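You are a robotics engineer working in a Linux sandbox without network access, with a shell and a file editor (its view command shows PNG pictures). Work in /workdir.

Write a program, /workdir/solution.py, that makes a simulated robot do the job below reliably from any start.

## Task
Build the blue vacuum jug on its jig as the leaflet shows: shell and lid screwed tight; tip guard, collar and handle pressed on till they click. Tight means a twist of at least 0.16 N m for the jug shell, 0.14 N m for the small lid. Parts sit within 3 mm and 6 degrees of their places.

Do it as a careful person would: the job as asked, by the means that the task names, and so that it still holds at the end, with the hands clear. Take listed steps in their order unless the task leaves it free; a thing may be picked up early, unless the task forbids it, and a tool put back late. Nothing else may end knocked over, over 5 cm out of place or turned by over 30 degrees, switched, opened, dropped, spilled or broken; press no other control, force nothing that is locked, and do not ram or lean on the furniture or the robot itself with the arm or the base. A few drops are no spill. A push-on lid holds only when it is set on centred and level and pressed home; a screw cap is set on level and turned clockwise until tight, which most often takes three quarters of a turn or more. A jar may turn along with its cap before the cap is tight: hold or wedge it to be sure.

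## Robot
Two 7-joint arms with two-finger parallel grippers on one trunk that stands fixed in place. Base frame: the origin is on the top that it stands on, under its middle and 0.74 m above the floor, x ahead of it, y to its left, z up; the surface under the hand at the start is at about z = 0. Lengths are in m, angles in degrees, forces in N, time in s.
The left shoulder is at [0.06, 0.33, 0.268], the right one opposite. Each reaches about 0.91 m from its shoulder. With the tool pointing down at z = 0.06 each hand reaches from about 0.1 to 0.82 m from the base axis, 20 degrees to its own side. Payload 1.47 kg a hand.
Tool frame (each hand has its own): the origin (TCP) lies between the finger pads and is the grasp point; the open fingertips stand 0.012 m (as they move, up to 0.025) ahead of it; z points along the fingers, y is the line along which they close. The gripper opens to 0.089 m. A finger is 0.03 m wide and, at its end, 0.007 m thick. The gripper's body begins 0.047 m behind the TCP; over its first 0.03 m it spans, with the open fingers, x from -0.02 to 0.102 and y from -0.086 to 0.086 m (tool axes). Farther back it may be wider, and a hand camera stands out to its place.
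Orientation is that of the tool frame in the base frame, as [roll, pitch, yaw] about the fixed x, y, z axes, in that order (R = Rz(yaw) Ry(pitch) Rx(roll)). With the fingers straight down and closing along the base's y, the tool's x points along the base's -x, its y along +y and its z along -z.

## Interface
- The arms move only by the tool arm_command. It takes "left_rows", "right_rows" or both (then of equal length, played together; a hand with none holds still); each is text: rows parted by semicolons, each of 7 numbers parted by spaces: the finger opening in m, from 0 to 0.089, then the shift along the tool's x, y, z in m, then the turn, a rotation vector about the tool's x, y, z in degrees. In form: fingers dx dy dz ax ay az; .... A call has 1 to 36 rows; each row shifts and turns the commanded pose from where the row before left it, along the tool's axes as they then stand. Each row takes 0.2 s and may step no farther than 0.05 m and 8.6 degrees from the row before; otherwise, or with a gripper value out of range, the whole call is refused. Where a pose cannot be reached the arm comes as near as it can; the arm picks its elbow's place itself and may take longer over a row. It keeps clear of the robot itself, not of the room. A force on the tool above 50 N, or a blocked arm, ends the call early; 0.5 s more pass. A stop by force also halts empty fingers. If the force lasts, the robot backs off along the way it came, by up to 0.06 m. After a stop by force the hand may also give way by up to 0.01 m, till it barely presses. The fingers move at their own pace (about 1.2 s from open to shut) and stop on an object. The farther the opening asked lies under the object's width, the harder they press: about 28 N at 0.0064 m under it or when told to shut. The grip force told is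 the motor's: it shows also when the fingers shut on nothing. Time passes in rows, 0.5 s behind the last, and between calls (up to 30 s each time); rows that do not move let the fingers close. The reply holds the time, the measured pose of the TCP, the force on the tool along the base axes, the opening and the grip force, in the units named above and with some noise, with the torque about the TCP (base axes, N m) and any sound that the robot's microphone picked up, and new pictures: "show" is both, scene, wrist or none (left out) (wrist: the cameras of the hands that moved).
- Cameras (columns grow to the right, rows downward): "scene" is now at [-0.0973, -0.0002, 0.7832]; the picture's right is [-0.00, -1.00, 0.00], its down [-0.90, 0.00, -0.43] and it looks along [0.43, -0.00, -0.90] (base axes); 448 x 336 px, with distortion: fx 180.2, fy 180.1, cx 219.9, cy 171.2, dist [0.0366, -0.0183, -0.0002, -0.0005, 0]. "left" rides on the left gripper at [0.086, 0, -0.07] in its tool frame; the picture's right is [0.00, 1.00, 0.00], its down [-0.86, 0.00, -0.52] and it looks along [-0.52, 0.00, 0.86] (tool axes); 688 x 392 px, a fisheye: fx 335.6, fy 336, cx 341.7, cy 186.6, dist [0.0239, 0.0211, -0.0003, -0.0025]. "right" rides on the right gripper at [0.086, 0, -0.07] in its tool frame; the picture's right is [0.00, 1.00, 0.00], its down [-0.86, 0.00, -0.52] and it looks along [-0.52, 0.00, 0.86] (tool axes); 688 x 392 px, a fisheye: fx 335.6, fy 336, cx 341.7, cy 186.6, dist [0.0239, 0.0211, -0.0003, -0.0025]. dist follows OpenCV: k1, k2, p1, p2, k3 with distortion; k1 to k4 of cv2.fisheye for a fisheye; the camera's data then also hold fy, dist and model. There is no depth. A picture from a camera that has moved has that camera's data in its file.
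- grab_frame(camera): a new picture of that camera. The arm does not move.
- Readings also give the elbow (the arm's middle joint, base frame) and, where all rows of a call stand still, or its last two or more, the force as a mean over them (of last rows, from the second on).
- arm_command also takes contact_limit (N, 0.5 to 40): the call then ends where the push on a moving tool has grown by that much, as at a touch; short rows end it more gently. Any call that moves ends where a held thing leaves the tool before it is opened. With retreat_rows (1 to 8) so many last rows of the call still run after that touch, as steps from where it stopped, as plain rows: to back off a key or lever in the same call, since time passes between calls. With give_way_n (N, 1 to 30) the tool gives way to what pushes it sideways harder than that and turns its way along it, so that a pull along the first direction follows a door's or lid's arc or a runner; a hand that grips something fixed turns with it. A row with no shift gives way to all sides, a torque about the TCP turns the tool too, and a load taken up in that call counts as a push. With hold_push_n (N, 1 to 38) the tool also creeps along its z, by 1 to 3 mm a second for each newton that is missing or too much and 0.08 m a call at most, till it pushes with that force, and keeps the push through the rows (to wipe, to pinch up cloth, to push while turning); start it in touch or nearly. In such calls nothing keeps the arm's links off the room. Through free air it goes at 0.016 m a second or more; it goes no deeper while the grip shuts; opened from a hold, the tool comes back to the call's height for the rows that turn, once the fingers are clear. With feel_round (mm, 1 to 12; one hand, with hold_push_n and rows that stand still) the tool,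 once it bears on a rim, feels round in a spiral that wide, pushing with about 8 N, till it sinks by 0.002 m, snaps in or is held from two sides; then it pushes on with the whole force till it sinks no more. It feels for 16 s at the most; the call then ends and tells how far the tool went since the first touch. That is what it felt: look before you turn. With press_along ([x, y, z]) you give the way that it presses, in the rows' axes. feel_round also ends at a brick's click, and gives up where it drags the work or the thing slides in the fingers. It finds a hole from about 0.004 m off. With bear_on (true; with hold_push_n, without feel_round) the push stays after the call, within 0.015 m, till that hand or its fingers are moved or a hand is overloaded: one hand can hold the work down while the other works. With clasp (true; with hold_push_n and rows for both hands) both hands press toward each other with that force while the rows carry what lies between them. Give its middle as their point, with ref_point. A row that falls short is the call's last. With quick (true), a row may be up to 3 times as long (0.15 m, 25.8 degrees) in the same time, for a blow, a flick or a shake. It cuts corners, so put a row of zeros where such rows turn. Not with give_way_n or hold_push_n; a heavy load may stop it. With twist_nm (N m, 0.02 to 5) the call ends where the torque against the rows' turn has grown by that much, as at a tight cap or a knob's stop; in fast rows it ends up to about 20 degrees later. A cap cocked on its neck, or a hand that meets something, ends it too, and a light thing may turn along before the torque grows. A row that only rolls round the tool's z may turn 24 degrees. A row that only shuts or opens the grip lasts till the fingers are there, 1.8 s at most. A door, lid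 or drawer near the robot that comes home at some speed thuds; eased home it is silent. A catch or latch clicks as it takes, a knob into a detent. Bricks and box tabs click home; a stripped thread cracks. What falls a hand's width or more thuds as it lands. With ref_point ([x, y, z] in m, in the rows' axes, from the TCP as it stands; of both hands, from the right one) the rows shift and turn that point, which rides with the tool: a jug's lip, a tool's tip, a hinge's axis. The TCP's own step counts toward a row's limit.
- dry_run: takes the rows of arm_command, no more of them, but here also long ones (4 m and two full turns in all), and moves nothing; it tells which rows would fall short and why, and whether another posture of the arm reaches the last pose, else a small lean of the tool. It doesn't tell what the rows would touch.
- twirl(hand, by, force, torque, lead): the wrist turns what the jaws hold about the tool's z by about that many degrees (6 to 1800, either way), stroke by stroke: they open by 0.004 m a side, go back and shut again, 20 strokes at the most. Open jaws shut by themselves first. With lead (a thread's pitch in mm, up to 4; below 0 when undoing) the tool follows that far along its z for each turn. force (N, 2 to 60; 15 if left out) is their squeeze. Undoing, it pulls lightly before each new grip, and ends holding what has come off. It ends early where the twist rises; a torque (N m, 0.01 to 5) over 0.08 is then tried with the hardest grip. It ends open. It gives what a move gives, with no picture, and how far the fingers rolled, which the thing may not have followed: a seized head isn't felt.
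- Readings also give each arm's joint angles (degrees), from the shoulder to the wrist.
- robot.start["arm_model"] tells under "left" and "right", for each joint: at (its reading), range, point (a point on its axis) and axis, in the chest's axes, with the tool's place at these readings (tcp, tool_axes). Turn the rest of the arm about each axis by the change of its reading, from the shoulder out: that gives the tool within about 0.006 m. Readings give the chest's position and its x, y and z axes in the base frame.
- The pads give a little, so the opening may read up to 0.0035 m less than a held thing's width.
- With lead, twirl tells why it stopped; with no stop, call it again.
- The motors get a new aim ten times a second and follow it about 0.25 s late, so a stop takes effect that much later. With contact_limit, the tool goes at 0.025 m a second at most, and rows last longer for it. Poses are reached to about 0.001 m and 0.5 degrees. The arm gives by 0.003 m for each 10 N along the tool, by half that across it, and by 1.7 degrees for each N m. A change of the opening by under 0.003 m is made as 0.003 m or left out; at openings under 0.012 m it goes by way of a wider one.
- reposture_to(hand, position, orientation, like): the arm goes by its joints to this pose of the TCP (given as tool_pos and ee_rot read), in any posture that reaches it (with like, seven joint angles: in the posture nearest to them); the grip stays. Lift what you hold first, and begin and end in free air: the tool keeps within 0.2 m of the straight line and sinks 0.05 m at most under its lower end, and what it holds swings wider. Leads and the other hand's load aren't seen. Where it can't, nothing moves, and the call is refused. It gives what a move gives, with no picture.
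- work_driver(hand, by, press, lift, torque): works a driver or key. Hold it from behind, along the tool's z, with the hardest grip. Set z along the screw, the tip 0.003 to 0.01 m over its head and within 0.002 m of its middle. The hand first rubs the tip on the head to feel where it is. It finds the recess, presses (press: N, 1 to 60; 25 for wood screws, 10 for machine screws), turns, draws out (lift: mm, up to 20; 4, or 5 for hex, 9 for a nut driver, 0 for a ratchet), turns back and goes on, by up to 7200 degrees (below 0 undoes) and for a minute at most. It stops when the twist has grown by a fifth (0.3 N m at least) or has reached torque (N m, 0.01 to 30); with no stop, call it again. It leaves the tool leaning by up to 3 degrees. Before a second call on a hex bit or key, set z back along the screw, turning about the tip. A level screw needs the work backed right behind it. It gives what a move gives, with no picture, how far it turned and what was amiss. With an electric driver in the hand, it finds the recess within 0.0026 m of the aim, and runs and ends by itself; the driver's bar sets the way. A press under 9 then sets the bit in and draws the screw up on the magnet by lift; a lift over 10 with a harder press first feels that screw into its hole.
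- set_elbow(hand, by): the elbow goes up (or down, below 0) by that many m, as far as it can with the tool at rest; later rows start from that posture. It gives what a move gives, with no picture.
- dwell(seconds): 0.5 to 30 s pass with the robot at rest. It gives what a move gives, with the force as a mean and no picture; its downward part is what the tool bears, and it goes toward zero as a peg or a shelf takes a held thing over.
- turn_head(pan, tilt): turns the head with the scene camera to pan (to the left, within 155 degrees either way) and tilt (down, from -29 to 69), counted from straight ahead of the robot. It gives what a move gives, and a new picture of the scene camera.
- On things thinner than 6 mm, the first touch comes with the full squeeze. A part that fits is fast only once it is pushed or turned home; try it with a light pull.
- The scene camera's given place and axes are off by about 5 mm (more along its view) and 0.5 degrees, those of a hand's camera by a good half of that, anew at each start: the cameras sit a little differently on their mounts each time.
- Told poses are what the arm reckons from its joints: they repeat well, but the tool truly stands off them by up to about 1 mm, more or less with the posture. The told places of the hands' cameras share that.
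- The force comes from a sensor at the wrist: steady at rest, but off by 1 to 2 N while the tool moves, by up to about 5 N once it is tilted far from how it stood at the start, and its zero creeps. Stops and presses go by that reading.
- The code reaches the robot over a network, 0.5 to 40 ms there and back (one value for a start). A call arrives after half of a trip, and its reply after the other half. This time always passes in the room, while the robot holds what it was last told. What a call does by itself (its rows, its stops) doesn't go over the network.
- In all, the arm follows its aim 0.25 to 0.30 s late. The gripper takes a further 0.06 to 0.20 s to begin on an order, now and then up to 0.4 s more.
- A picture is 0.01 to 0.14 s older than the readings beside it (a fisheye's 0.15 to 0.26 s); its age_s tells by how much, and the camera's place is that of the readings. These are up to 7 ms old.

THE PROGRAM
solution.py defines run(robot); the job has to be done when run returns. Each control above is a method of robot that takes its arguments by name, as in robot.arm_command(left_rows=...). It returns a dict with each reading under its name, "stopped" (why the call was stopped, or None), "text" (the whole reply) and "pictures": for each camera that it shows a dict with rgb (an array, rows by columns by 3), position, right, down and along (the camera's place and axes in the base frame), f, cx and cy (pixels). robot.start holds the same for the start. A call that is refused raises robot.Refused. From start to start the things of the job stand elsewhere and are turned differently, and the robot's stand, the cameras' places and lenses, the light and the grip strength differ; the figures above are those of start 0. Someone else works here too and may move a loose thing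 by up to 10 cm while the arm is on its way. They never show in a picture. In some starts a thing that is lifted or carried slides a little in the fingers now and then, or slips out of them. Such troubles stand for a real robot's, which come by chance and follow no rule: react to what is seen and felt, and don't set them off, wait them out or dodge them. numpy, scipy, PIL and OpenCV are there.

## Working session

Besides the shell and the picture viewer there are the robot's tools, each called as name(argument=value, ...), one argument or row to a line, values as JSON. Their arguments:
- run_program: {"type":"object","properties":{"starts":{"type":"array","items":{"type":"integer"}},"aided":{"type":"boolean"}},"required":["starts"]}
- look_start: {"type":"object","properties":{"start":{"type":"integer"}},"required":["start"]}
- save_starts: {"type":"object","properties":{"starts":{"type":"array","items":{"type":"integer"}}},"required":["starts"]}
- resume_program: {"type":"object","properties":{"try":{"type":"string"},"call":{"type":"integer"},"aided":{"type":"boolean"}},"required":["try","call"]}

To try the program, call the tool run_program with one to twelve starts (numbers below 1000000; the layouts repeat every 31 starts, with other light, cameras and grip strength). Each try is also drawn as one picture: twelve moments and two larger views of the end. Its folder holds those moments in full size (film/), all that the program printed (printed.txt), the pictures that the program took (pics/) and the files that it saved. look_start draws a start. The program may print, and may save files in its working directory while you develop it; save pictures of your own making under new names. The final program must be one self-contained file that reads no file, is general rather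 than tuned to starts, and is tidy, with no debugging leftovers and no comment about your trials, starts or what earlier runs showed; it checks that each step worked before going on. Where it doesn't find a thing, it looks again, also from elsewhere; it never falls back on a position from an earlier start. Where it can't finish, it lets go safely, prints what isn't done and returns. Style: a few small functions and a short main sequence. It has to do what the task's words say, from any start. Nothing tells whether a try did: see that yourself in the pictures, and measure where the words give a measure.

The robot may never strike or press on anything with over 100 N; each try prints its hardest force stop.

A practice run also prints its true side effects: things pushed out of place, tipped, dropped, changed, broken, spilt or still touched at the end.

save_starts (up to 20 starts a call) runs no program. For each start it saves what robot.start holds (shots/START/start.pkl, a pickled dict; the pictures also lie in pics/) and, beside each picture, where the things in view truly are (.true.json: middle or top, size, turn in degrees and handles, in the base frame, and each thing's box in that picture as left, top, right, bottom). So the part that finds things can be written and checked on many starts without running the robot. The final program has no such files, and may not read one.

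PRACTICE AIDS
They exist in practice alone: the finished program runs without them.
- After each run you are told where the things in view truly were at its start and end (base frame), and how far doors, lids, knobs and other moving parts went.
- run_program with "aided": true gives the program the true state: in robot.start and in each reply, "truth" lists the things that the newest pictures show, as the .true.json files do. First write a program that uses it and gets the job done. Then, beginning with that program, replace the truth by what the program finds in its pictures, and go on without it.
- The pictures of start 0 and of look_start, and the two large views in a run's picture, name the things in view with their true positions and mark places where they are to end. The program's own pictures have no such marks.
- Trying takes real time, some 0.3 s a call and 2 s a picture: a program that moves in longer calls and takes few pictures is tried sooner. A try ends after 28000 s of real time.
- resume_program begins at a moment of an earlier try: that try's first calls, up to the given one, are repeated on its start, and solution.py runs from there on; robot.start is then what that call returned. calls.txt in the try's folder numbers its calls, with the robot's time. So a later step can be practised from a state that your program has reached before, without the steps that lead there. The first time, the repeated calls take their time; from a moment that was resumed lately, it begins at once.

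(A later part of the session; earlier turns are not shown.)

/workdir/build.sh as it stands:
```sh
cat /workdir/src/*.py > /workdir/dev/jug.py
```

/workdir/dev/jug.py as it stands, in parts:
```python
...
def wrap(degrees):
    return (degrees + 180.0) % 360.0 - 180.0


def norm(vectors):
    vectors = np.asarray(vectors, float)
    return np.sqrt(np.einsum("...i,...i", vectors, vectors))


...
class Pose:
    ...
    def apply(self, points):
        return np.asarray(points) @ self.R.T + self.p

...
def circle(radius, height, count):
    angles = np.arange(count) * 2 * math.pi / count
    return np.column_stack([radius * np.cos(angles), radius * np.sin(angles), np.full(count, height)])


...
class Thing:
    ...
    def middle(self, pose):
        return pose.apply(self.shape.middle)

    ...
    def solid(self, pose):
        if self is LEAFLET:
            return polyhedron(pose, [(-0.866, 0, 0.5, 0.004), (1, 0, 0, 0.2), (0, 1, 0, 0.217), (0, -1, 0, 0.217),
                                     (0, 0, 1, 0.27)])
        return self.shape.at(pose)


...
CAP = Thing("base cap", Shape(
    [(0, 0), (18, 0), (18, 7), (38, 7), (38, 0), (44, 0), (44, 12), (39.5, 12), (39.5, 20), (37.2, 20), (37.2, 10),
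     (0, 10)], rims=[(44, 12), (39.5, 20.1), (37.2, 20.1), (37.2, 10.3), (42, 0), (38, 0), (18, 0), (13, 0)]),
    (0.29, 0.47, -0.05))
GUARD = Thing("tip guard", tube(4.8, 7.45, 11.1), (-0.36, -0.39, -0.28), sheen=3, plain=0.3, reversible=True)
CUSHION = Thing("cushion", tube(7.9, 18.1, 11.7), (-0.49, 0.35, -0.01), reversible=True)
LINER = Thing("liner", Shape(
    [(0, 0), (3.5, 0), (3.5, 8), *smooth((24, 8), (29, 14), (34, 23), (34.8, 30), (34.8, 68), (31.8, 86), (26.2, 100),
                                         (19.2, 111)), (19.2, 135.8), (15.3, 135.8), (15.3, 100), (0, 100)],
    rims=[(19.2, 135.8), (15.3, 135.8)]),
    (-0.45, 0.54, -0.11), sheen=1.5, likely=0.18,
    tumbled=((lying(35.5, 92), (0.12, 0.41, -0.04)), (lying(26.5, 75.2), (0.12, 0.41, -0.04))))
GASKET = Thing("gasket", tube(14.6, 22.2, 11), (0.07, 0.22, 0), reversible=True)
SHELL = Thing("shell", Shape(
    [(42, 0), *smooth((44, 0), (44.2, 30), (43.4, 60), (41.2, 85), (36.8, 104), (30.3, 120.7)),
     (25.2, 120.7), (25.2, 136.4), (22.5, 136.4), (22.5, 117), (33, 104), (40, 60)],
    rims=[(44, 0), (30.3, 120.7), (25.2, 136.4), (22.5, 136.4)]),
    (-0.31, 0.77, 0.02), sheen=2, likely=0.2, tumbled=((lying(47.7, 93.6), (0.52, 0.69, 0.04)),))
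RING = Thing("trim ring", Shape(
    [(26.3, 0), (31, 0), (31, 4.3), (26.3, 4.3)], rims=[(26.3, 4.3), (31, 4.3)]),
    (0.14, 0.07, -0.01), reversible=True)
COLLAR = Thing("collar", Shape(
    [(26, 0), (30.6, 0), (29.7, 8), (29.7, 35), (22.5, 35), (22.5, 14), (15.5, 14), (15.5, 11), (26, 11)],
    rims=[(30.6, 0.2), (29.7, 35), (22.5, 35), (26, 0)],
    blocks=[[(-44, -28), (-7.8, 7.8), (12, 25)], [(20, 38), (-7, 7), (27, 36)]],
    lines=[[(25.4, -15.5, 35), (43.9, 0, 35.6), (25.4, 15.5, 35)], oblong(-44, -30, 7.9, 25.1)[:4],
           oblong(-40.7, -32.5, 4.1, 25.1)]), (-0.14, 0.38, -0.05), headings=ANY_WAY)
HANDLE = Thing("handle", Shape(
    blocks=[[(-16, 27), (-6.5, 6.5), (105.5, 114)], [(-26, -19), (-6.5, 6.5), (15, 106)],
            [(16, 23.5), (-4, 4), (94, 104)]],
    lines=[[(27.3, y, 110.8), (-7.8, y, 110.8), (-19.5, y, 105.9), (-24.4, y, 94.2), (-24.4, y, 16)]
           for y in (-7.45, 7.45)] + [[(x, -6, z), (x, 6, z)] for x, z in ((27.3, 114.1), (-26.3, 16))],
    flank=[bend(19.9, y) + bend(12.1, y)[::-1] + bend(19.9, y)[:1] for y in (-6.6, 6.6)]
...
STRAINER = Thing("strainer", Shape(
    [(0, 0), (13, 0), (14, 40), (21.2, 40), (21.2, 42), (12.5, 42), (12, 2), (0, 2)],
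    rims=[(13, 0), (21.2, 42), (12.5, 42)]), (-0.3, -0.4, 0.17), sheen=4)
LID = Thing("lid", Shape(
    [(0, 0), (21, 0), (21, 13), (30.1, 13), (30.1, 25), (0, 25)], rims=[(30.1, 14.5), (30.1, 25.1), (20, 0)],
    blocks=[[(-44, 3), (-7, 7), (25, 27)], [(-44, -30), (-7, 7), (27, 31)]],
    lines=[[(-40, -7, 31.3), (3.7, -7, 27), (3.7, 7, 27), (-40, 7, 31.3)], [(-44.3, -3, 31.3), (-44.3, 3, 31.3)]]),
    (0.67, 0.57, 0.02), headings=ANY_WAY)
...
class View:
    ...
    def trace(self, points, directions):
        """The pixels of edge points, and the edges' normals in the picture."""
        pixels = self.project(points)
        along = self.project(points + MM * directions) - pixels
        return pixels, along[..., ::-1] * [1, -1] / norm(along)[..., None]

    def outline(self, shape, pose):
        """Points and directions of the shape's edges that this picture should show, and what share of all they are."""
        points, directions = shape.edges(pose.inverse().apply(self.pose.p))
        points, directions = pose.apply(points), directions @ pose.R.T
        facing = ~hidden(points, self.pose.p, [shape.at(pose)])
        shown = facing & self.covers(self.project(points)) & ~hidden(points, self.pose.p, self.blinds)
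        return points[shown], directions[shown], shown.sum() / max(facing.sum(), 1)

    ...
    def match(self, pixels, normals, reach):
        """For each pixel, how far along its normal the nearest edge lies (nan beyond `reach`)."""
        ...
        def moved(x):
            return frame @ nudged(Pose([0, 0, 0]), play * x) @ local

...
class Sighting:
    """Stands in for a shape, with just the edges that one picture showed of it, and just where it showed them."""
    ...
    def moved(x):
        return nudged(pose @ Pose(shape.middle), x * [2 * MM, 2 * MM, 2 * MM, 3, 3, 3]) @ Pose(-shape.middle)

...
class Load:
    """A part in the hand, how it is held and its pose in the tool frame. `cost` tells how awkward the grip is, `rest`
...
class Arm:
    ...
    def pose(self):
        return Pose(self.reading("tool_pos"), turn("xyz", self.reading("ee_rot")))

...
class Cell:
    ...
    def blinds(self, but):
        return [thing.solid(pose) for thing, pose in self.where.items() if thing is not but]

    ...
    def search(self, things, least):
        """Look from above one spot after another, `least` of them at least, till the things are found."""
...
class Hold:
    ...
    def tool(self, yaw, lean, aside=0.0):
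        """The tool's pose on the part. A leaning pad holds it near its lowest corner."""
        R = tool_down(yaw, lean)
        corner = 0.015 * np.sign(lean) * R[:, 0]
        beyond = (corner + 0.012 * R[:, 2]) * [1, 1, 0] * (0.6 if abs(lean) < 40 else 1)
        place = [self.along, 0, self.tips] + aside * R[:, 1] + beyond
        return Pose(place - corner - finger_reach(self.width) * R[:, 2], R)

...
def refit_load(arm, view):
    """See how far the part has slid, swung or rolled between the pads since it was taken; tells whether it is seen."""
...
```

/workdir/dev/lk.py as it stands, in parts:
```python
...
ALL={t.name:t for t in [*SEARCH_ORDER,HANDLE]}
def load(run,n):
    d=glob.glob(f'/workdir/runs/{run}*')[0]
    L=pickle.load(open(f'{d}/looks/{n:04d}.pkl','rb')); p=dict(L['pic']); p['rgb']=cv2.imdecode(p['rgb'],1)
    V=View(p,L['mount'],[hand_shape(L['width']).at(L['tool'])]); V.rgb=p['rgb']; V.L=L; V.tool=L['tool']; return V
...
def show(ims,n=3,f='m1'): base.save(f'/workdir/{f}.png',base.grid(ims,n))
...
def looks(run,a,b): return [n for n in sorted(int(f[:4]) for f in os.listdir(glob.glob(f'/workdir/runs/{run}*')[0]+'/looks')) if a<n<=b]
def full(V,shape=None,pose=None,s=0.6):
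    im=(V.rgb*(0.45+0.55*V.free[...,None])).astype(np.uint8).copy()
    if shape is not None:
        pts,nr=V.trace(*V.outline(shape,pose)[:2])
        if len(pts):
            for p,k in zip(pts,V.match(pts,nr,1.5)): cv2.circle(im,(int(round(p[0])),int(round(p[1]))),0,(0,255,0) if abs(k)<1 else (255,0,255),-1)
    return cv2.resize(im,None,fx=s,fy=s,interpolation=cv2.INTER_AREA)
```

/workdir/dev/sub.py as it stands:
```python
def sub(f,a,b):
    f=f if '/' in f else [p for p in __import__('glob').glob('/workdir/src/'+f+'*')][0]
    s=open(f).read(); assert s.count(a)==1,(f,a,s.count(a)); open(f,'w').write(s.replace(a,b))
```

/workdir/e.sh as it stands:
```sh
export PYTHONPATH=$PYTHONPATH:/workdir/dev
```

```bash
cd /workdir && . ./e.sh; cat > dev/tab.py <<'E'
import sys,glob,re,collections
T=collections.defaultdict(list)
for pat in sys.argv[2:]:
  for d in sorted(glob.glob(f'/workdir/runs/{pat}*')):
    step=None; cur=None
    for l in open(d+'/log.txt'):
        if '=== STEP' in l: step=l.split('STEP ')[1].strip()
        m=re.search(r'^ *(\d+) .*line_up \[(.*?)\].*shift \[(.*)\]',l)
        if m: cur=[d.split('start')[-1],m[1],m[2],[float(x) for x in m[3].split()[:2]],[],refit]; T[step].append(cur)
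        m=re.search(r'refit .*? (\[.*?\]) moved.*err (\[.*\]) truth (t\d+)',l)
        if m: refit=m[1]+' '+re.sub(' +',' ',m[2])+m[3]
        m=re.search(r's lower (\S+)',l)
        if m and cur: cur[4].append(m[1])
        if 'inspect' in l or 'PRINT' in l: cur=None
for s,rows in T.items():
    if sys.argv[1] not in('all',s): continue
    print('==',s)
    if sys.argv[1]=='all': print('; '.join(f'{r[0]} {r[2]} {r[3][0]:.1f},{r[3][1]:.1f}'+(f' x{len(r[4])}' if len(r[4])>1 else '') for r in rows))
    else:
        for r in rows: print(r[0],r[1],r[2],r[3],len(r[4]),r[4][-1:],r[5])
E
python dev/tab.py all 057 058 062; python dev/tab.py handle 057 058 062
```

```text
== handle
113 nan -0.0,0.4; 125 nan 1.3,0.0; 126 nan -0.3,-0.0; 130 nan 0.4,0.7; 133 nan 0.0,2.7 x3; 164 nan 0.0,2.4 x3; 165 nan 0.1,0.2 x4; 166 nan -0.9,-0.1; 167 nan 0.5,-0.4; 176 nan 1.2,2.6; 176 nan 1.2,2.6 x16; 179 nan -1.5,-0.8; 181 nan -0.1,-0.9 x4; 182 nan 0.0,-0.3; 183 nan -0.5,1.0; 184 0.45 0.4,3.3 x21; 184 0.54 0.3,3.6 x21; 184 0.46 0.2,3.6 x21; 184 0.36 0.0,0.2
== strainer
113 0.57 0.5,-0.2; 125 0.57 0.9,0.6; 126 0.48 -0.0,-0.3; 130 0.55 0.5,0.5; 133 0.5 0.1,0.6; 164 0.5 1.1,0.0; 165 0.57 -1.5,0.8; 166 0.67 -0.4,-0.1; 167 0.48 1.4,-1.0; 176 0.57 0.1,-0.1; 179 0.44 -1.5,-0.8; 181 0.64 -0.5,-0.4; 182 0.49 0.5,0.2; 183 0.52 -0.4,0.9; 184 0.54 0.7,0.0
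== lid
113 0.67 0.4,-0.2; 125 0.63 0.1,-0.2; 126 0.56 -0.5,0.4; 130 0.76 0.8,0.4; 133 0.59 0.1,0.8; 164 0.55 1.6,0.4; 165 0.65 -1.4,0.8; 166 0.48 -0.4,-0.3; 167 0.63 0.3,-0.9; 176 0.53 -0.1,0.3; 179 0.62 -0.5,-0.1; 181 0.55 -1.4,0.3; 182 0.54 -0.2,0.6; 183 0.68 0.1,0.6; 184 0.4 0.0,0.2
== base cap
124 0.68 0.9,1.3; 125 0.87 0.2,-0.2; 126 0.89 0.2,0.1; 128 0.81 -0.6,-0.1; 130 0.74 1.0,-0.3; 131 0.87 0.1,-0.4; 133 0.84 -0.8,0.2; 164 0.8 1.3,-0.6; 165 0.98 0.1,-0.2; 166 0.79 -1.7,-0.3; 167 0.98 0.6,-0.7; 176 0.9 0.2,0.0; 179 0.84 0.2,0.0; 181 0.84 -0.7,-0.2; 182 0.85 0.1,0.3; 183 0.92 0.5,0.1; 184 0.88 0.2,-0.0
== tip guard
124 0.79 0.2,1.5; 125 0.8 0.1,-0.2; 126 0.73 0.1,0.5; 128 0.73 -0.3,0.3; 130 0.78 -0.9,-0.7; 131 0.64 -0.0,-0.1; 133 0.79 0.4,0.4; 164 0.8 0.1,0.4; 165 0.74 -1.4,0.8; 166 0.77 -0.1,-0.2; 167 0.67 0.6,0.1; 176 0.67 0.2,-0.1; 179 0.8 0.3,-0.0; 181 0.71 -1.6,0.6; 182 0.86 -0.0,0.2; 183 0.67 -0.4,0.5; 184 0.88 0.1,0.3
== cushion
125 0.72 0.7,0.5 x2; 126 0.71 -0.5,0.6 x2; 128 0.71 -0.7,-1.0 x2; 130 0.76 0.2,-0.5 x2; 133 0.8 0.5,0.4 x2; 164 0.81 -0.1,0.4 x2; 165 0.75 -1.0,1.2 x2; 166 0.83 -0.3,-0.1 x2; 167 0.75 0.7,0.4 x2; 176 0.81 0.2,0.2 x2; 179 0.69 -1.0,-0.6 x2; 181 0.69 -1.1,0.6 x2; 182 0.87 -0.1,0.5 x2; 183 0.72 -0.5,0.5 x2; 184 0.75 0.8,-0.1 x2
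== liner
125 0.75 1.1,-0.0; 126 0.69 -0.4,0.3; 128 nan -0.6,-0.1 x9; 130 nan 1.0,-0.3; 133 0.66 -0.6,0.1; 164 0.64 0.7,-0.4; 165 0.66 -1.4,1.0; 166 0.7 -1.9,0.2; 167 0.76 0.3,-0.5; 176 0.69 -0.3,0.6; 179 0.66 -0.6,-1.0; 181 0.69 -1.8,1.3; 182 0.61 0.8,1.0; 183 nan 0.5,0.1; 184 0.7 1.2,0.3
== gasket
125 0.68 -0.1,-1.2; 126 0.62 1.0,-0.3; 130 0.69 0.2,-0.2 x4; 133 0.55 -0.2,-1.5; 164 0.51 -1.7,0.7; 165 0.75 -2.2,0.3; 166 0.74 -2.1,0.1; 167 0.56 0.8,-0.8; 176 0.63 -0.6,-0.7; 179 0.7 0.1,-0.7; 181 0.62 -1.6,-0.1; 182 0.66 1.2,1.0; 183 0.59 -1.5,-0.0; 184 0.62 -1.7,-0.4
== shell
125 0.92 1.0,-0.1; 125 0.96 0.1,-0.1; 126 0.99 0.0,-0.6; 126 1.0 0.2,0.1; 130 0.91 0.8,0.1; 130 0.95 -0.1,0.0; 133 1.0 -0.5,-0.4; 133 1.0 0.5,0.3; 164 0.96 -0.3,-0.2; 164 1.0 -0.2,-0.1; 165 0.94 -2.1,0.8; 165 0.97 0.4,0.1; 166 0.98 -0.1,0.0; 166 1.0 0.1,0.2; 167 0.96 0.3,0.0; 167 1.0 0.3,-0.1; 176 0.94 -0.4,0.8; 176 0.88 0.4,-0.4; 179 0.91 -1.3,-1.2; 179 0.95 0.0,-0.2; 181 0.99 -0.1,-0.5; 181 1.0 0.2,0.2; 182 0.9 0.2,0.3; 182 0.91 0.4,-0.1; 183 0.93 -0.7,1.4; 183 0.89 0.4,-0.3; 184 0.93 0.4,0.4; 184 0.95 0.2,-0.4
== trim ring
125 0.82 1.1,0.2 x2; 126 0.71 -0.2,-0.1 x2; 130 0.68 0.4,0.1 x2; 133 0.75 0.1,0.3 x2; 164 0.72 1.5,-0.9 x2; 165 0.7 0.1,0.1 x2; 166 0.76 -0.8,-0.6 x2; 167 0.71 0.2,-0.0 x2; 176 0.68 0.5,0.3 x2; 179 0.67 -0.2,0.0 x2; 181 0.65 0.1,-0.1 x2; 182 0.67 0.4,0.2 x2; 183 0.51 0.8,1.5 x2; 184 0.69 0.3,0.1 x2
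== collar
125 0.77 1.3,0.0; 126 0.71 -0.3,-0.0; 130 0.77 0.4,0.7; 133 0.55 0.0,2.7 x2; 164 0.57 0.0,2.4 x2; 165 0.82 0.1,0.2; 166 0.84 -0.9,-0.1; 167 0.71 0.5,-0.4; 176 0.53 1.2,2.6 x2; 179 0.75 -1.5,-0.8; 181 0.72 -0.1,-0.9; 182 0.79 0.0,-0.3; 183 0.83 -0.5,1.0; 184 0.74 0.0,0.2
== handle
113 433 nan [-0.0, 0.4] 1 ['0.2'] [0.27, 0.5, 0.61] [-0.6 -0.4 -0.6]t0
125 543 nan [1.3, 0.0] 1 ['0.1'] [0.38, 0.64, 0.72] [ 2.1 -0.1 -0.4]t0
126 491 nan [-0.3, -0.0] 1 ['1.4'] [0.27, 0.58, 0.73] [ 0.1 -3.1 -0.8]t0
130 479 nan [0.4, 0.7] 1 ['0.3'] [0.61, 0.65, 0.66] [ 1. -1.1 -0.3]t1
133 484 nan [0.0, 2.7] 3 ['1.0'] [0.27, 0.61, 0.52] [-0.1 -0.4 1. ]t1
164 625 nan [0.0, 2.4] 3 ['0.3'] [0.69, 0.68, 0.69] [-0. 0.6 -0.3]t0
165 437 nan [0.1, 0.2] 4 ['5.0'] [0.37, 0.37, 0.72] [-1.4 -3.8 -0.2]t0
166 525 nan [-0.9, -0.1] 1 ['0.7'] [0.46, 0.46, 0.58] [-0.4 1.9 -0.2]t0
167 482 nan [0.5, -0.4] 1 ['-0.7'] [0.36, 0.65, 0.62] [ 0. 0.5 -1.3]t0
176 471 nan [1.2, 2.6] 1 ['4.1'] [0.42, 0.46, 0.62] [ 0.4 -3.8 -7.5]t0
176 600 nan [1.2, 2.6] 16 ['-1.3'] [0.54, 0.6, 0.7] [-0. -0.6 -0.7]t1
179 482 nan [-1.5, -0.8] 1 ['0.6'] [0.47, 0.68, 0.71] [0.8 0.3 0.8]t0
181 483 nan [-0.1, -0.9] 4 ['0.9'] [0.18, 0.57, 0.45] [ 0.8 -0.6 0.3]t1
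182 419 nan [0.0, -0.3] 1 ['0.2'] [0.67, 0.72, 0.72] [ 0.5 -0.7 -0.3]t0
183 479 nan [-0.5, 1.0] 1 ['0.7'] [0.35, 0.74, 0.68] [-0.9 -0.6 -0. ]t0
184 448 0.45 [0.4, 3.3] 21 ['8.9'] [0.4, 0.46, 0.63] [-0.3 -1.3 -1.4]t5
184 567 0.54 [0.3, 3.6] 21 ['9.3'] [0.43, 0.71, 0.61] [-0.7 0.2 -0.2]t0
184 721 0.46 [0.2, 3.6] 21 ['8.8'] [0.61, 0.76, 0.68] [-0.9 -0.2 -0.8]t0
184 841 0.36 [0.0, 0.2] 1 ['0.4'] [0.65, 0.68, 0.59] [ 0.4 -0.3 0.3]t1
```

```bash
cd /workdir && . ./e.sh; python - <<'E'
from lk import *
ims=[]
def dots(V,sh,pose,im,s=1,col=None):
    pts,nr=V.trace(*V.outline(sh,pose)[:2])
    if len(pts):
        for p,k in zip(pts,V.match(pts,nr,1.5)): cv2.circle(im,(int(round((p[0]-150)*s)),int(round((p[1]-40)*s))),1,col or ((0,255,0) if abs(k)<1 else (255,0,255)),-1)
def crop(V): return cv2.resize((255*(V.rgb[40:392,150:540]/255.)**.7).astype(np.uint8),None,fx=1.2,fy=1.2,interpolation=cv2.INTER_CUBIC)
for run,n,base_ in (('062_start176',432,'shell'),('062_start184',567,'collar'),('062_start176',459,None),('062_start176',471,'collar'),('062_start165',437,'collar'),('062_start184',448,'collar')):
    if base_ is None: n=looks(run,459,471)[0]
    V=load(run,n); im=crop(V); name,lp,sg=V.L['load']
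    if sg: dots(V,sg,V.tool@lp,im,1.2)
    else: dots(V,ALL[name].shape,V.tool@lp,im,1.2)
    if base_:
        V.blinds.append(ALL[name].solid(V.tool@lp)); dots(V,ALL[base_].shape,V.L['where'][base_],im,1.2,(255,255,0))
    ims.append(im)
show(ims,3)
E
```

```text
(no output)
```

View /workdir/m1.png

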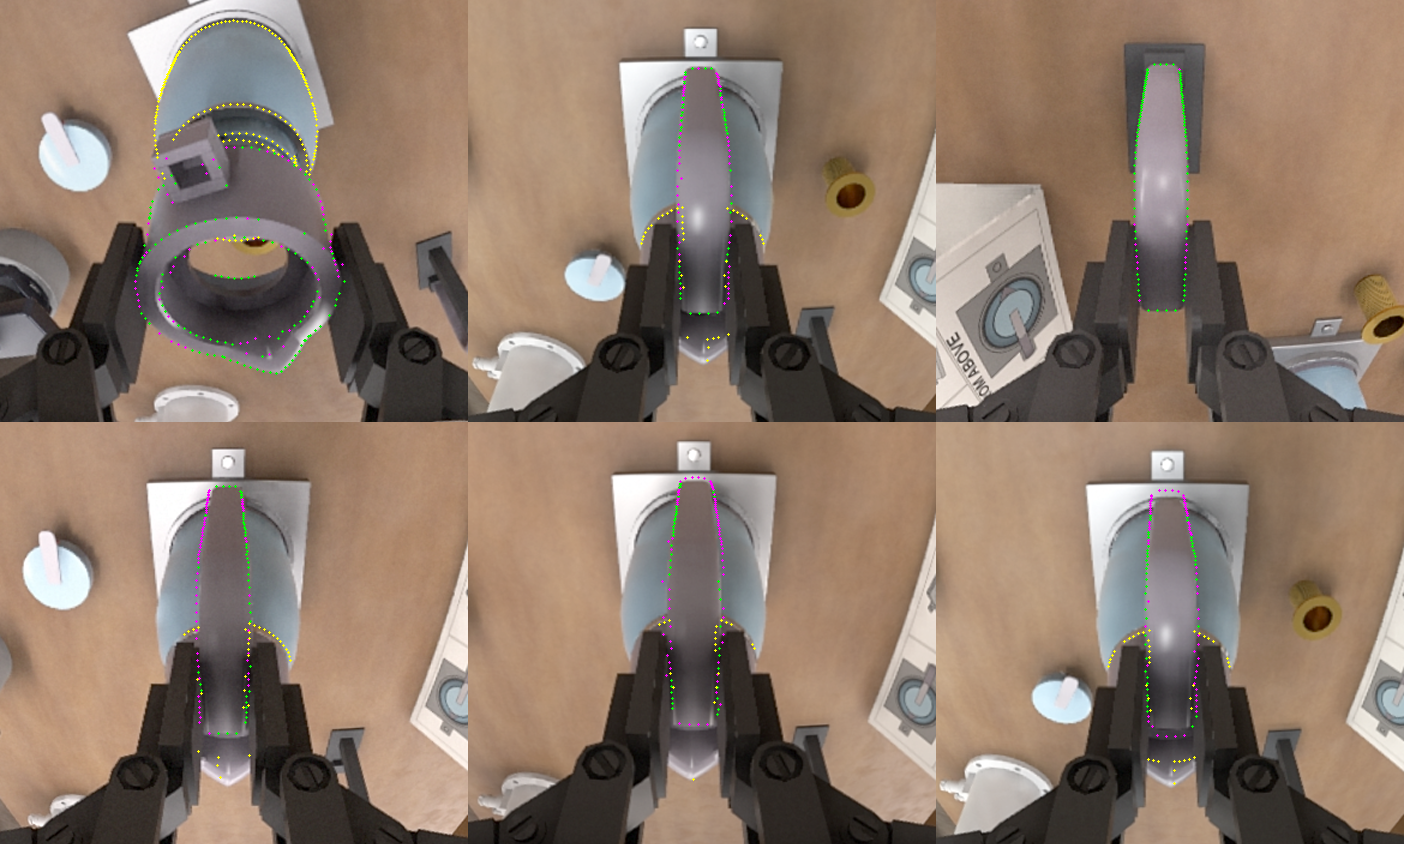

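```bash
cd /workdir && . ./e.sh; cat > dev/refit_eval.py <<'E'
from lk import *
from multiprocessing import Pool
NM={CAP:'small base cap',GUARD:'tip guard',CUSHION:'rubber cushion',LINER:'glass liner',GASKET:'neck gasket',SHELL:'jug shell',RING:'trim ring',COLLAR:'spout collar',STRAINER:'short strainer',LID:'small lid',HANDLE:'jug handle'}
def cases(pats,by=('line_up','put_down')):
    out=[]
    for pat in pats:
        for d in sorted(glob.glob(f'/workdir/runs/{pat}*')):
            run=os.path.basename(d); took=None
            for n in looks(run,0,9999):
                L=pickle.load(open(f'{d}/looks/{n:04d}.pkl','rb'))
                if L['by']=='take': took=n
                if L['by'] in by and L['load'] and NM[ALL[L['load'][0]]] in L['truth']: out.append((run,n,took,L['load'][0]))
    return out
class A:
    def __init__(s,V,T):
        name,lp,_=V.L['load']; part=ALL[name]; s.pose=V.tool; s.width=V.L['width']; lp0=T.L['load'][1]
        T.blinds+=[ALL[k].solid(p) for k,p in T.L['where'].items() if k!=name]
        s.load=Load(part,None,lp,sighting=Sighting(T,part.shape,T.tool@lp0))
    load_pose=property(lambda s:s.pose@s.load.pose)
def err(V,part,p):
    t=V.L['truth'][NM[part]]; m=p.apply([0,0,.0645]) if part is HANDLE else p.apply([-.007,0,.0155]) if part is LID else part.middle(p)
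    return (m-t['centre'])*1000,p.tilt-t['tilt'],wrap(p.yaw-t['yaw']) if part in(LID,COLLAR,HANDLE) and p.tilt<30 else 0
def one(c):
    run,n,took,name=c; V=load(run,n); a=A(V,load(run,took)); part=a.load.part; e0=err(V,part,a.load_pose)
    ok=jug.refit_load(a,V); return c,ok,e0,err(V,part,a.load_pose)
def bad(e): return max(norm(e[0][:2])/2.2,abs(e[0][2])/2.5,abs(e[1])/2.5,abs(e[2])/3.5)
if __name__=='__main__':
    f='/tmp/cases.pkl'
    if not os.path.exists(f): pickle.dump(cases(['057','058','06']),open(f,'wb'))
    C=[c for c in pickle.load(open(f,'rb')) if len(sys.argv)<2 or c[3] in sys.argv[1:]]
    R=Pool(2).map(one,C); print(len(R),'cases; bad before',sum(bad(r[2])>1 for r in R),'after',sum(bad(r[3])>1 for r in R),'unseen',sum(not r[1] for r in R))
    for c,ok,e0,e1 in R:
        if not ok or bad(e0)>1 or bad(e1)>1: print(c[0][9:],c[1],c[3],'' if ok else 'UNSEEN',*[f'{e[0].round(1)} t{e[1]:.1f} y{e[2]:.1f} |' for e in (e0,e1)],'BAD' if bad(e1)>1 else '')
E
time python dev/refit_eval.py
```

```text
Traceback (most recent call last):
  File "/workdir/dev/refit_eval.py", line 29, in <module>
    if not os.path.exists(f): pickle.dump(cases(['057','058','06']),open(f,'wb'))
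                                          ~~~~~^^^^^^^^^^^^^^^^^^^^
  File "/workdir/dev/refit_eval.py", line 9, in cases
    for n in looks(run,0,9999):
             ~~~~~^^^^^^^^^^^^
  File "/workdir/dev/lk.py", line 32, in looks
    def looks(run,a,b): return [n for n in sorted(int(f[:4]) for f in os.listdir(glob.glob(f'/workdir/runs/{run}*')[0]+'/looks')) if a<n<=b]
                                                                      ~~~~~~~~~~^^^^^^^^^^^^^^^^^^^^^^^^^^^^^^^^^^^^^^^^^^^^^^^^
FileNotFoundError: [Errno 2] No such file or directory: '/workdir/runs/058_start129/looks'

real	0m0.646s
user	0m0.738s
sys	0m0.079s
```

```bash
cd /workdir && . ./e.sh; sed -i "s|            run=os.path.basename(d); took=None|            run=os.path.basename(d); took=None\n            if not os.path.exists(d+'/looks'): continue|" dev/refit_eval.py; sed -i "s|if L\['by'\] in by and L\['load'\] and|if took and L['by'] in by and L['load'] and|" dev/refit_eval.py; time python dev/refit_eval.py
```

```text
235 cases; bad before 30 after 22 unseen 0
125 159 shell  [ 1.9 -1.8  1.2] t-0.2 y0.0 | [ 2.4 -1.5  0.8] t-0.2 y0.0 | BAD
125 191 shell  [12.5  3.2 -0.9] t-9.9 y0.0 | [2.1 0.1 0.5] t-0.2 y0.0 | 
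125 228 trim ring  [-2.5  0.3 -0.6] t0.1 y0.0 | [-1.7 -0.2 -0. ] t0.1 y0.0 | 
126 130 shell  [ 3.  -2.8 -1. ] t-2.0 y0.0 | [ 2.5 -1.6 -1.1] t-0.1 y0.0 | BAD
126 273 cushion  [ 0.3 -0.1  2.7] t-0.9 y0.0 | [-0.2 -0.1 -1. ] t1.5 y0.0 | 
126 309 liner  [0.3 1.  4.5] t-0.9 y0.0 | [ 0.2 -0.2  0.1] t0.1 y0.0 | 
126 335 gasket  [-1.2 -1.5  0.3] t-3.9 y0.0 | [-0.5 -1.1 -0.8] t-1.2 y0.0 | 
126 491 handle  [-0.4 -0.  -0.4] t0.1 y-0.1 | [ 0.1 -3.1 -0.8] t3.9 y-0.1 | BAD
127 141 shell  [ 32.7 -17.8  -8.4] t-41.0 y0.0 | [ 1.1  0.2 -3.4] t-13.5 y0.0 | BAD
128 104 tip guard  [-2.1 -0.9 -0. ] t0.2 y0.0 | [-2.2 -1.1 -0.3] t0.2 y0.0 | BAD
128 287 liner  [2.7 1.6 0.6] t-3.7 y0.0 | [0.1 0.8 0.4] t-1.7 y0.0 | 
130 551 lid  [ 0.7 -0.9 -0.2] t0.1 y-6.1 | [-0.  -1.  -0.2] t0.1 y-0.1 | 
131 108 shell  [-0.9  1.2  3.2] t0.2 y0.0 | [-1.7  3.1  2.9] t2.1 y0.0 | BAD
133 116 shell  [-1.  -0.8  2. ] t-0.9 y0.0 | [-1.9 -2.4  0.1] t0.1 y0.0 | BAD
133 116 shell  [-0.8 -0.4  1.9] t-1.0 y0.0 | [-1.5 -2.5  0.3] t0.3 y0.0 | BAD
133 117 shell  [-1.3 -1.5  1.6] t-0.9 y0.0 | [-2.1 -2.5  1.5] t-0.9 y0.0 | BAD
133 296 liner  [0.1 0.3 7.3] t0.2 y0.0 | [-0.2 -0.1  0.7] t0.4 y0.0 | 
164 119 shell  [-1.6 -0.8  2. ] t-0.7 y0.0 | [13.4 25.3 -3.7] t23.0 y0.0 | BAD
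164 126 shell  [ 12.7 -21.1 -15.4] t-24.7 y0.0 | [ 12.8 -21.1 -15.7] t-24.7 y0.0 | BAD
164 488 shell  [0.3 1.3 5.1] t-0.9 y0.0 | [0.  0.6 0.3] t-0.0 y0.0 | 
165 278 gasket  [-1.2  2.6  0.7] t-5.9 y0.0 | [-0.2  0.3 -2.2] t6.2 y0.0 | BAD
165 437 handle  [-0.6  1.1  0. ] t0.0 y0.1 | [-1.4 -3.8 -0.2] t6.1 y0.1 | BAD
166 397 shell  [0.6 2.1 0.5] t0.2 y0.0 | [0.1 1.7 0.2] t0.1 y0.0 | 
167 116 shell  [2.1 8.2 1.3] t-5.0 y0.0 | [1.4 2.6 1.3] t-0.0 y0.0 | BAD
176 316 gasket  [ 1.4  0.9 -1.5] t-3.8 y0.0 | [ 1.4  0.9 -1.5] t-3.8 y0.0 | BAD
176 471 handle  [ 0.   0.5 -0.5] t0.1 y-0.3 | [ 0.4 -3.8 -7.5] t5.0 y-0.3 | BAD
179 136 shell  [ 1.7 -0.   3.5] t-0.8 y0.0 | [ 0.3 -7.1  2.2] t4.7 y0.0 | BAD
179 170 base cap  [ 1.9 -1.7 -0.1] t0.1 y0.0 | [ 1.9 -1.7 -0.1] t0.1 y0.0 | BAD
179 332 gasket  [-0.8 -0.2 -0.7] t-2.8 y0.0 | [-0.1 -1.  -0.2] t1.1 y0.0 | 
181 157 cushion  [-1.7 -2.  -0.1] t0.1 y0.0 | [-1.7 -2.  -0.1] t0.1 y0.0 | BAD
181 209 base cap  [-2.1 -1.7  2.3] t0.1 y0.0 | [-2.  -1.5 -2.3] t1.0 y0.0 | BAD
182 111 shell  [-0.4 -2.6  1. ] t0.1 y0.0 | [-0.5  1.3 -2.2] t3.1 y0.0 | BAD
183 277 liner  [ 0.5 -0.5 -3.1] t-1.8 y0.0 | [-0.7 -0.7 -3.2] t-1.8 y0.0 | BAD
183 447 collar  [-0.7 -0.8 -0.2] t0.2 y-4.5 | [-1. -1.  0.] t0.2 y-1.5 | 
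183 547 lid  [-0.9  0.5 -0.4] t-0.9 y4.4 | [-0.3  0.5 -0.4] t-0.9 y-0.1 | 
184 448 handle  [-0.1  2.3  3.8] t-4.9 y-0.1 | [-0.3 -1.3 -1.4] t-0.3 y-0.1 | 
184 811 handle  [-0.3 -2.1  0.9] t-3.8 y-0.3 | [-0.3  0.9  0.2] t-0.3 y-0.3 | 
real	1m6.099s
user	2m4.039s
sys	0m2.216s
```

```bash
cd /workdir && . ./e.sh; cp src/3_vision.py /tmp/3_vision.bak; python - <<'E'
from sub import sub
sub('3','''    """Stands in for a shape, with just the edges that one picture showed of it, and just where it showed them."""
''','''    """Stands in for a shape, with just the edges that one picture showed of it, and just where it showed them.
    Long edges are thinned out, so that no direction outweighs the others."""
''')
sub('3','''        self.seen = np.array([points, directions @ pose.R])[:, np.isfinite(share)]
''','''        ways = np.round(np.arctan2(*normals.T) * 4 / math.pi) % 4
        groups = [np.flatnonzero(np.isfinite(share) & (ways == way)) for way in range(4)]
        most = max(16, np.sort([len(group) for group in groups])[2])
        picks = np.concatenate([group[::math.ceil(len(group) / most) or 1] for group in groups])
        self.seen = np.array([points, directions @ pose.R])[:, picks]
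''')
E
sh build.sh; time python dev/refit_eval.py | grep "BAD\|cases\|UNSEEN"; python - <<'E'
from refit_eval import *
ims=[]
for run,n in (('062_start164',119),('062_start179',136),('062_start165',278)):
    c=[c for c in pickle.load(open('/tmp/cases.pkl','rb')) if c[:2]==(run,n)][0]
    V=load(run,n); T=load(run,c[2]); a=A(V,T); sg=a.load.sighting
    ims+= [full(T,sg,T.tool@T.L['load'][1],1)[:,114:574],full(V,sg,a.load_pose,1)[:,114:574]]; jug.refit_load(a,V); ims.append(full(V,sg,a.load_pose,1)[:,114:574])
show(ims,3)
E
```

```text
235 cases; bad before 30 after 19 unseen 0
125 159 shell  [ 1.9 -1.8  1.2] t-0.2 y0.0 | [ 2.4 -1.5  0.7] t-0.2 y0.0 | BAD
126 130 shell  [ 3.  -2.8 -1. ] t-2.0 y0.0 | [ 2.5 -1.6 -1.1] t0.0 y0.0 | BAD
127 141 shell  [ 32.7 -17.8  -8.4] t-41.0 y0.0 | [ 1.6  0.  -4. ] t-15.0 y0.0 | BAD
128 104 tip guard  [-2.1 -0.9 -0. ] t0.2 y0.0 | [-2.1 -1.1 -0.3] t0.2 y0.0 | BAD
131 108 shell  [-0.9  1.2  3.2] t0.2 y0.0 | [-0.5  0.9  2.9] t0.2 y0.0 | BAD
133 116 shell  [-1.  -0.8  2. ] t-0.9 y0.0 | [-2.  -2.5  0. ] t0.2 y0.0 | BAD
133 116 shell  [-0.8 -0.4  1.9] t-1.0 y0.0 | [-1.6 -2.6  0.3] t0.4 y0.0 | BAD
133 117 shell  [-1.3 -1.5  1.6] t-0.9 y0.0 | [-2.1 -2.5  1.6] t-0.9 y0.0 | BAD
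164 119 shell  [-1.6 -0.8  2. ] t-0.7 y0.0 | [ 2.2  6.  -4.3] t4.2 y0.0 | BAD
164 126 shell  [ 12.7 -21.1 -15.4] t-24.7 y0.0 | [ 12.7 -21.1 -15.4] t-24.7 y0.0 | BAD
165 278 gasket  [-1.2  2.6  0.7] t-5.9 y0.0 | [-1.7  2.4  0. ] t-5.9 y0.0 | BAD
165 437 handle  [-0.6  1.1  0. ] t0.0 y0.1 | [-0.6  2.4  2.8] t1.7 y0.1 | BAD
167 116 shell  [2.1 8.2 1.3] t-5.0 y0.0 | [1.6 3.6 1.2] t-0.9 y0.0 | BAD
176 316 gasket  [ 1.4  0.9 -1.5] t-3.8 y0.0 | [ 1.4  0.9 -1.5] t-3.8 y0.0 | BAD
179 136 shell  [ 1.7 -0.   3.5] t-0.8 y0.0 | [ 0.3 -7.4  2.2] t5.1 y0.0 | BAD
179 170 base cap  [ 1.9 -1.7 -0.1] t0.1 y0.0 | [ 1.9 -1.7 -0.1] t0.1 y0.0 | BAD
181 157 cushion  [-1.7 -2.  -0.1] t0.1 y0.0 | [-1.7 -2.  -0.1] t0.1 y0.0 | BAD
181 209 base cap  [-2.1 -1.7  2.3] t0.1 y0.0 | [-2.1 -1.5 -2.4] t1.1 y0.0 | BAD
182 111 shell  [-0.4 -2.6  1. ] t0.1 y0.0 | [-0.5  1.6 -2.2] t3.3 y0.0 | BAD
real	0m57.241s
user	1m47.290s
sys	0m1.904s
```

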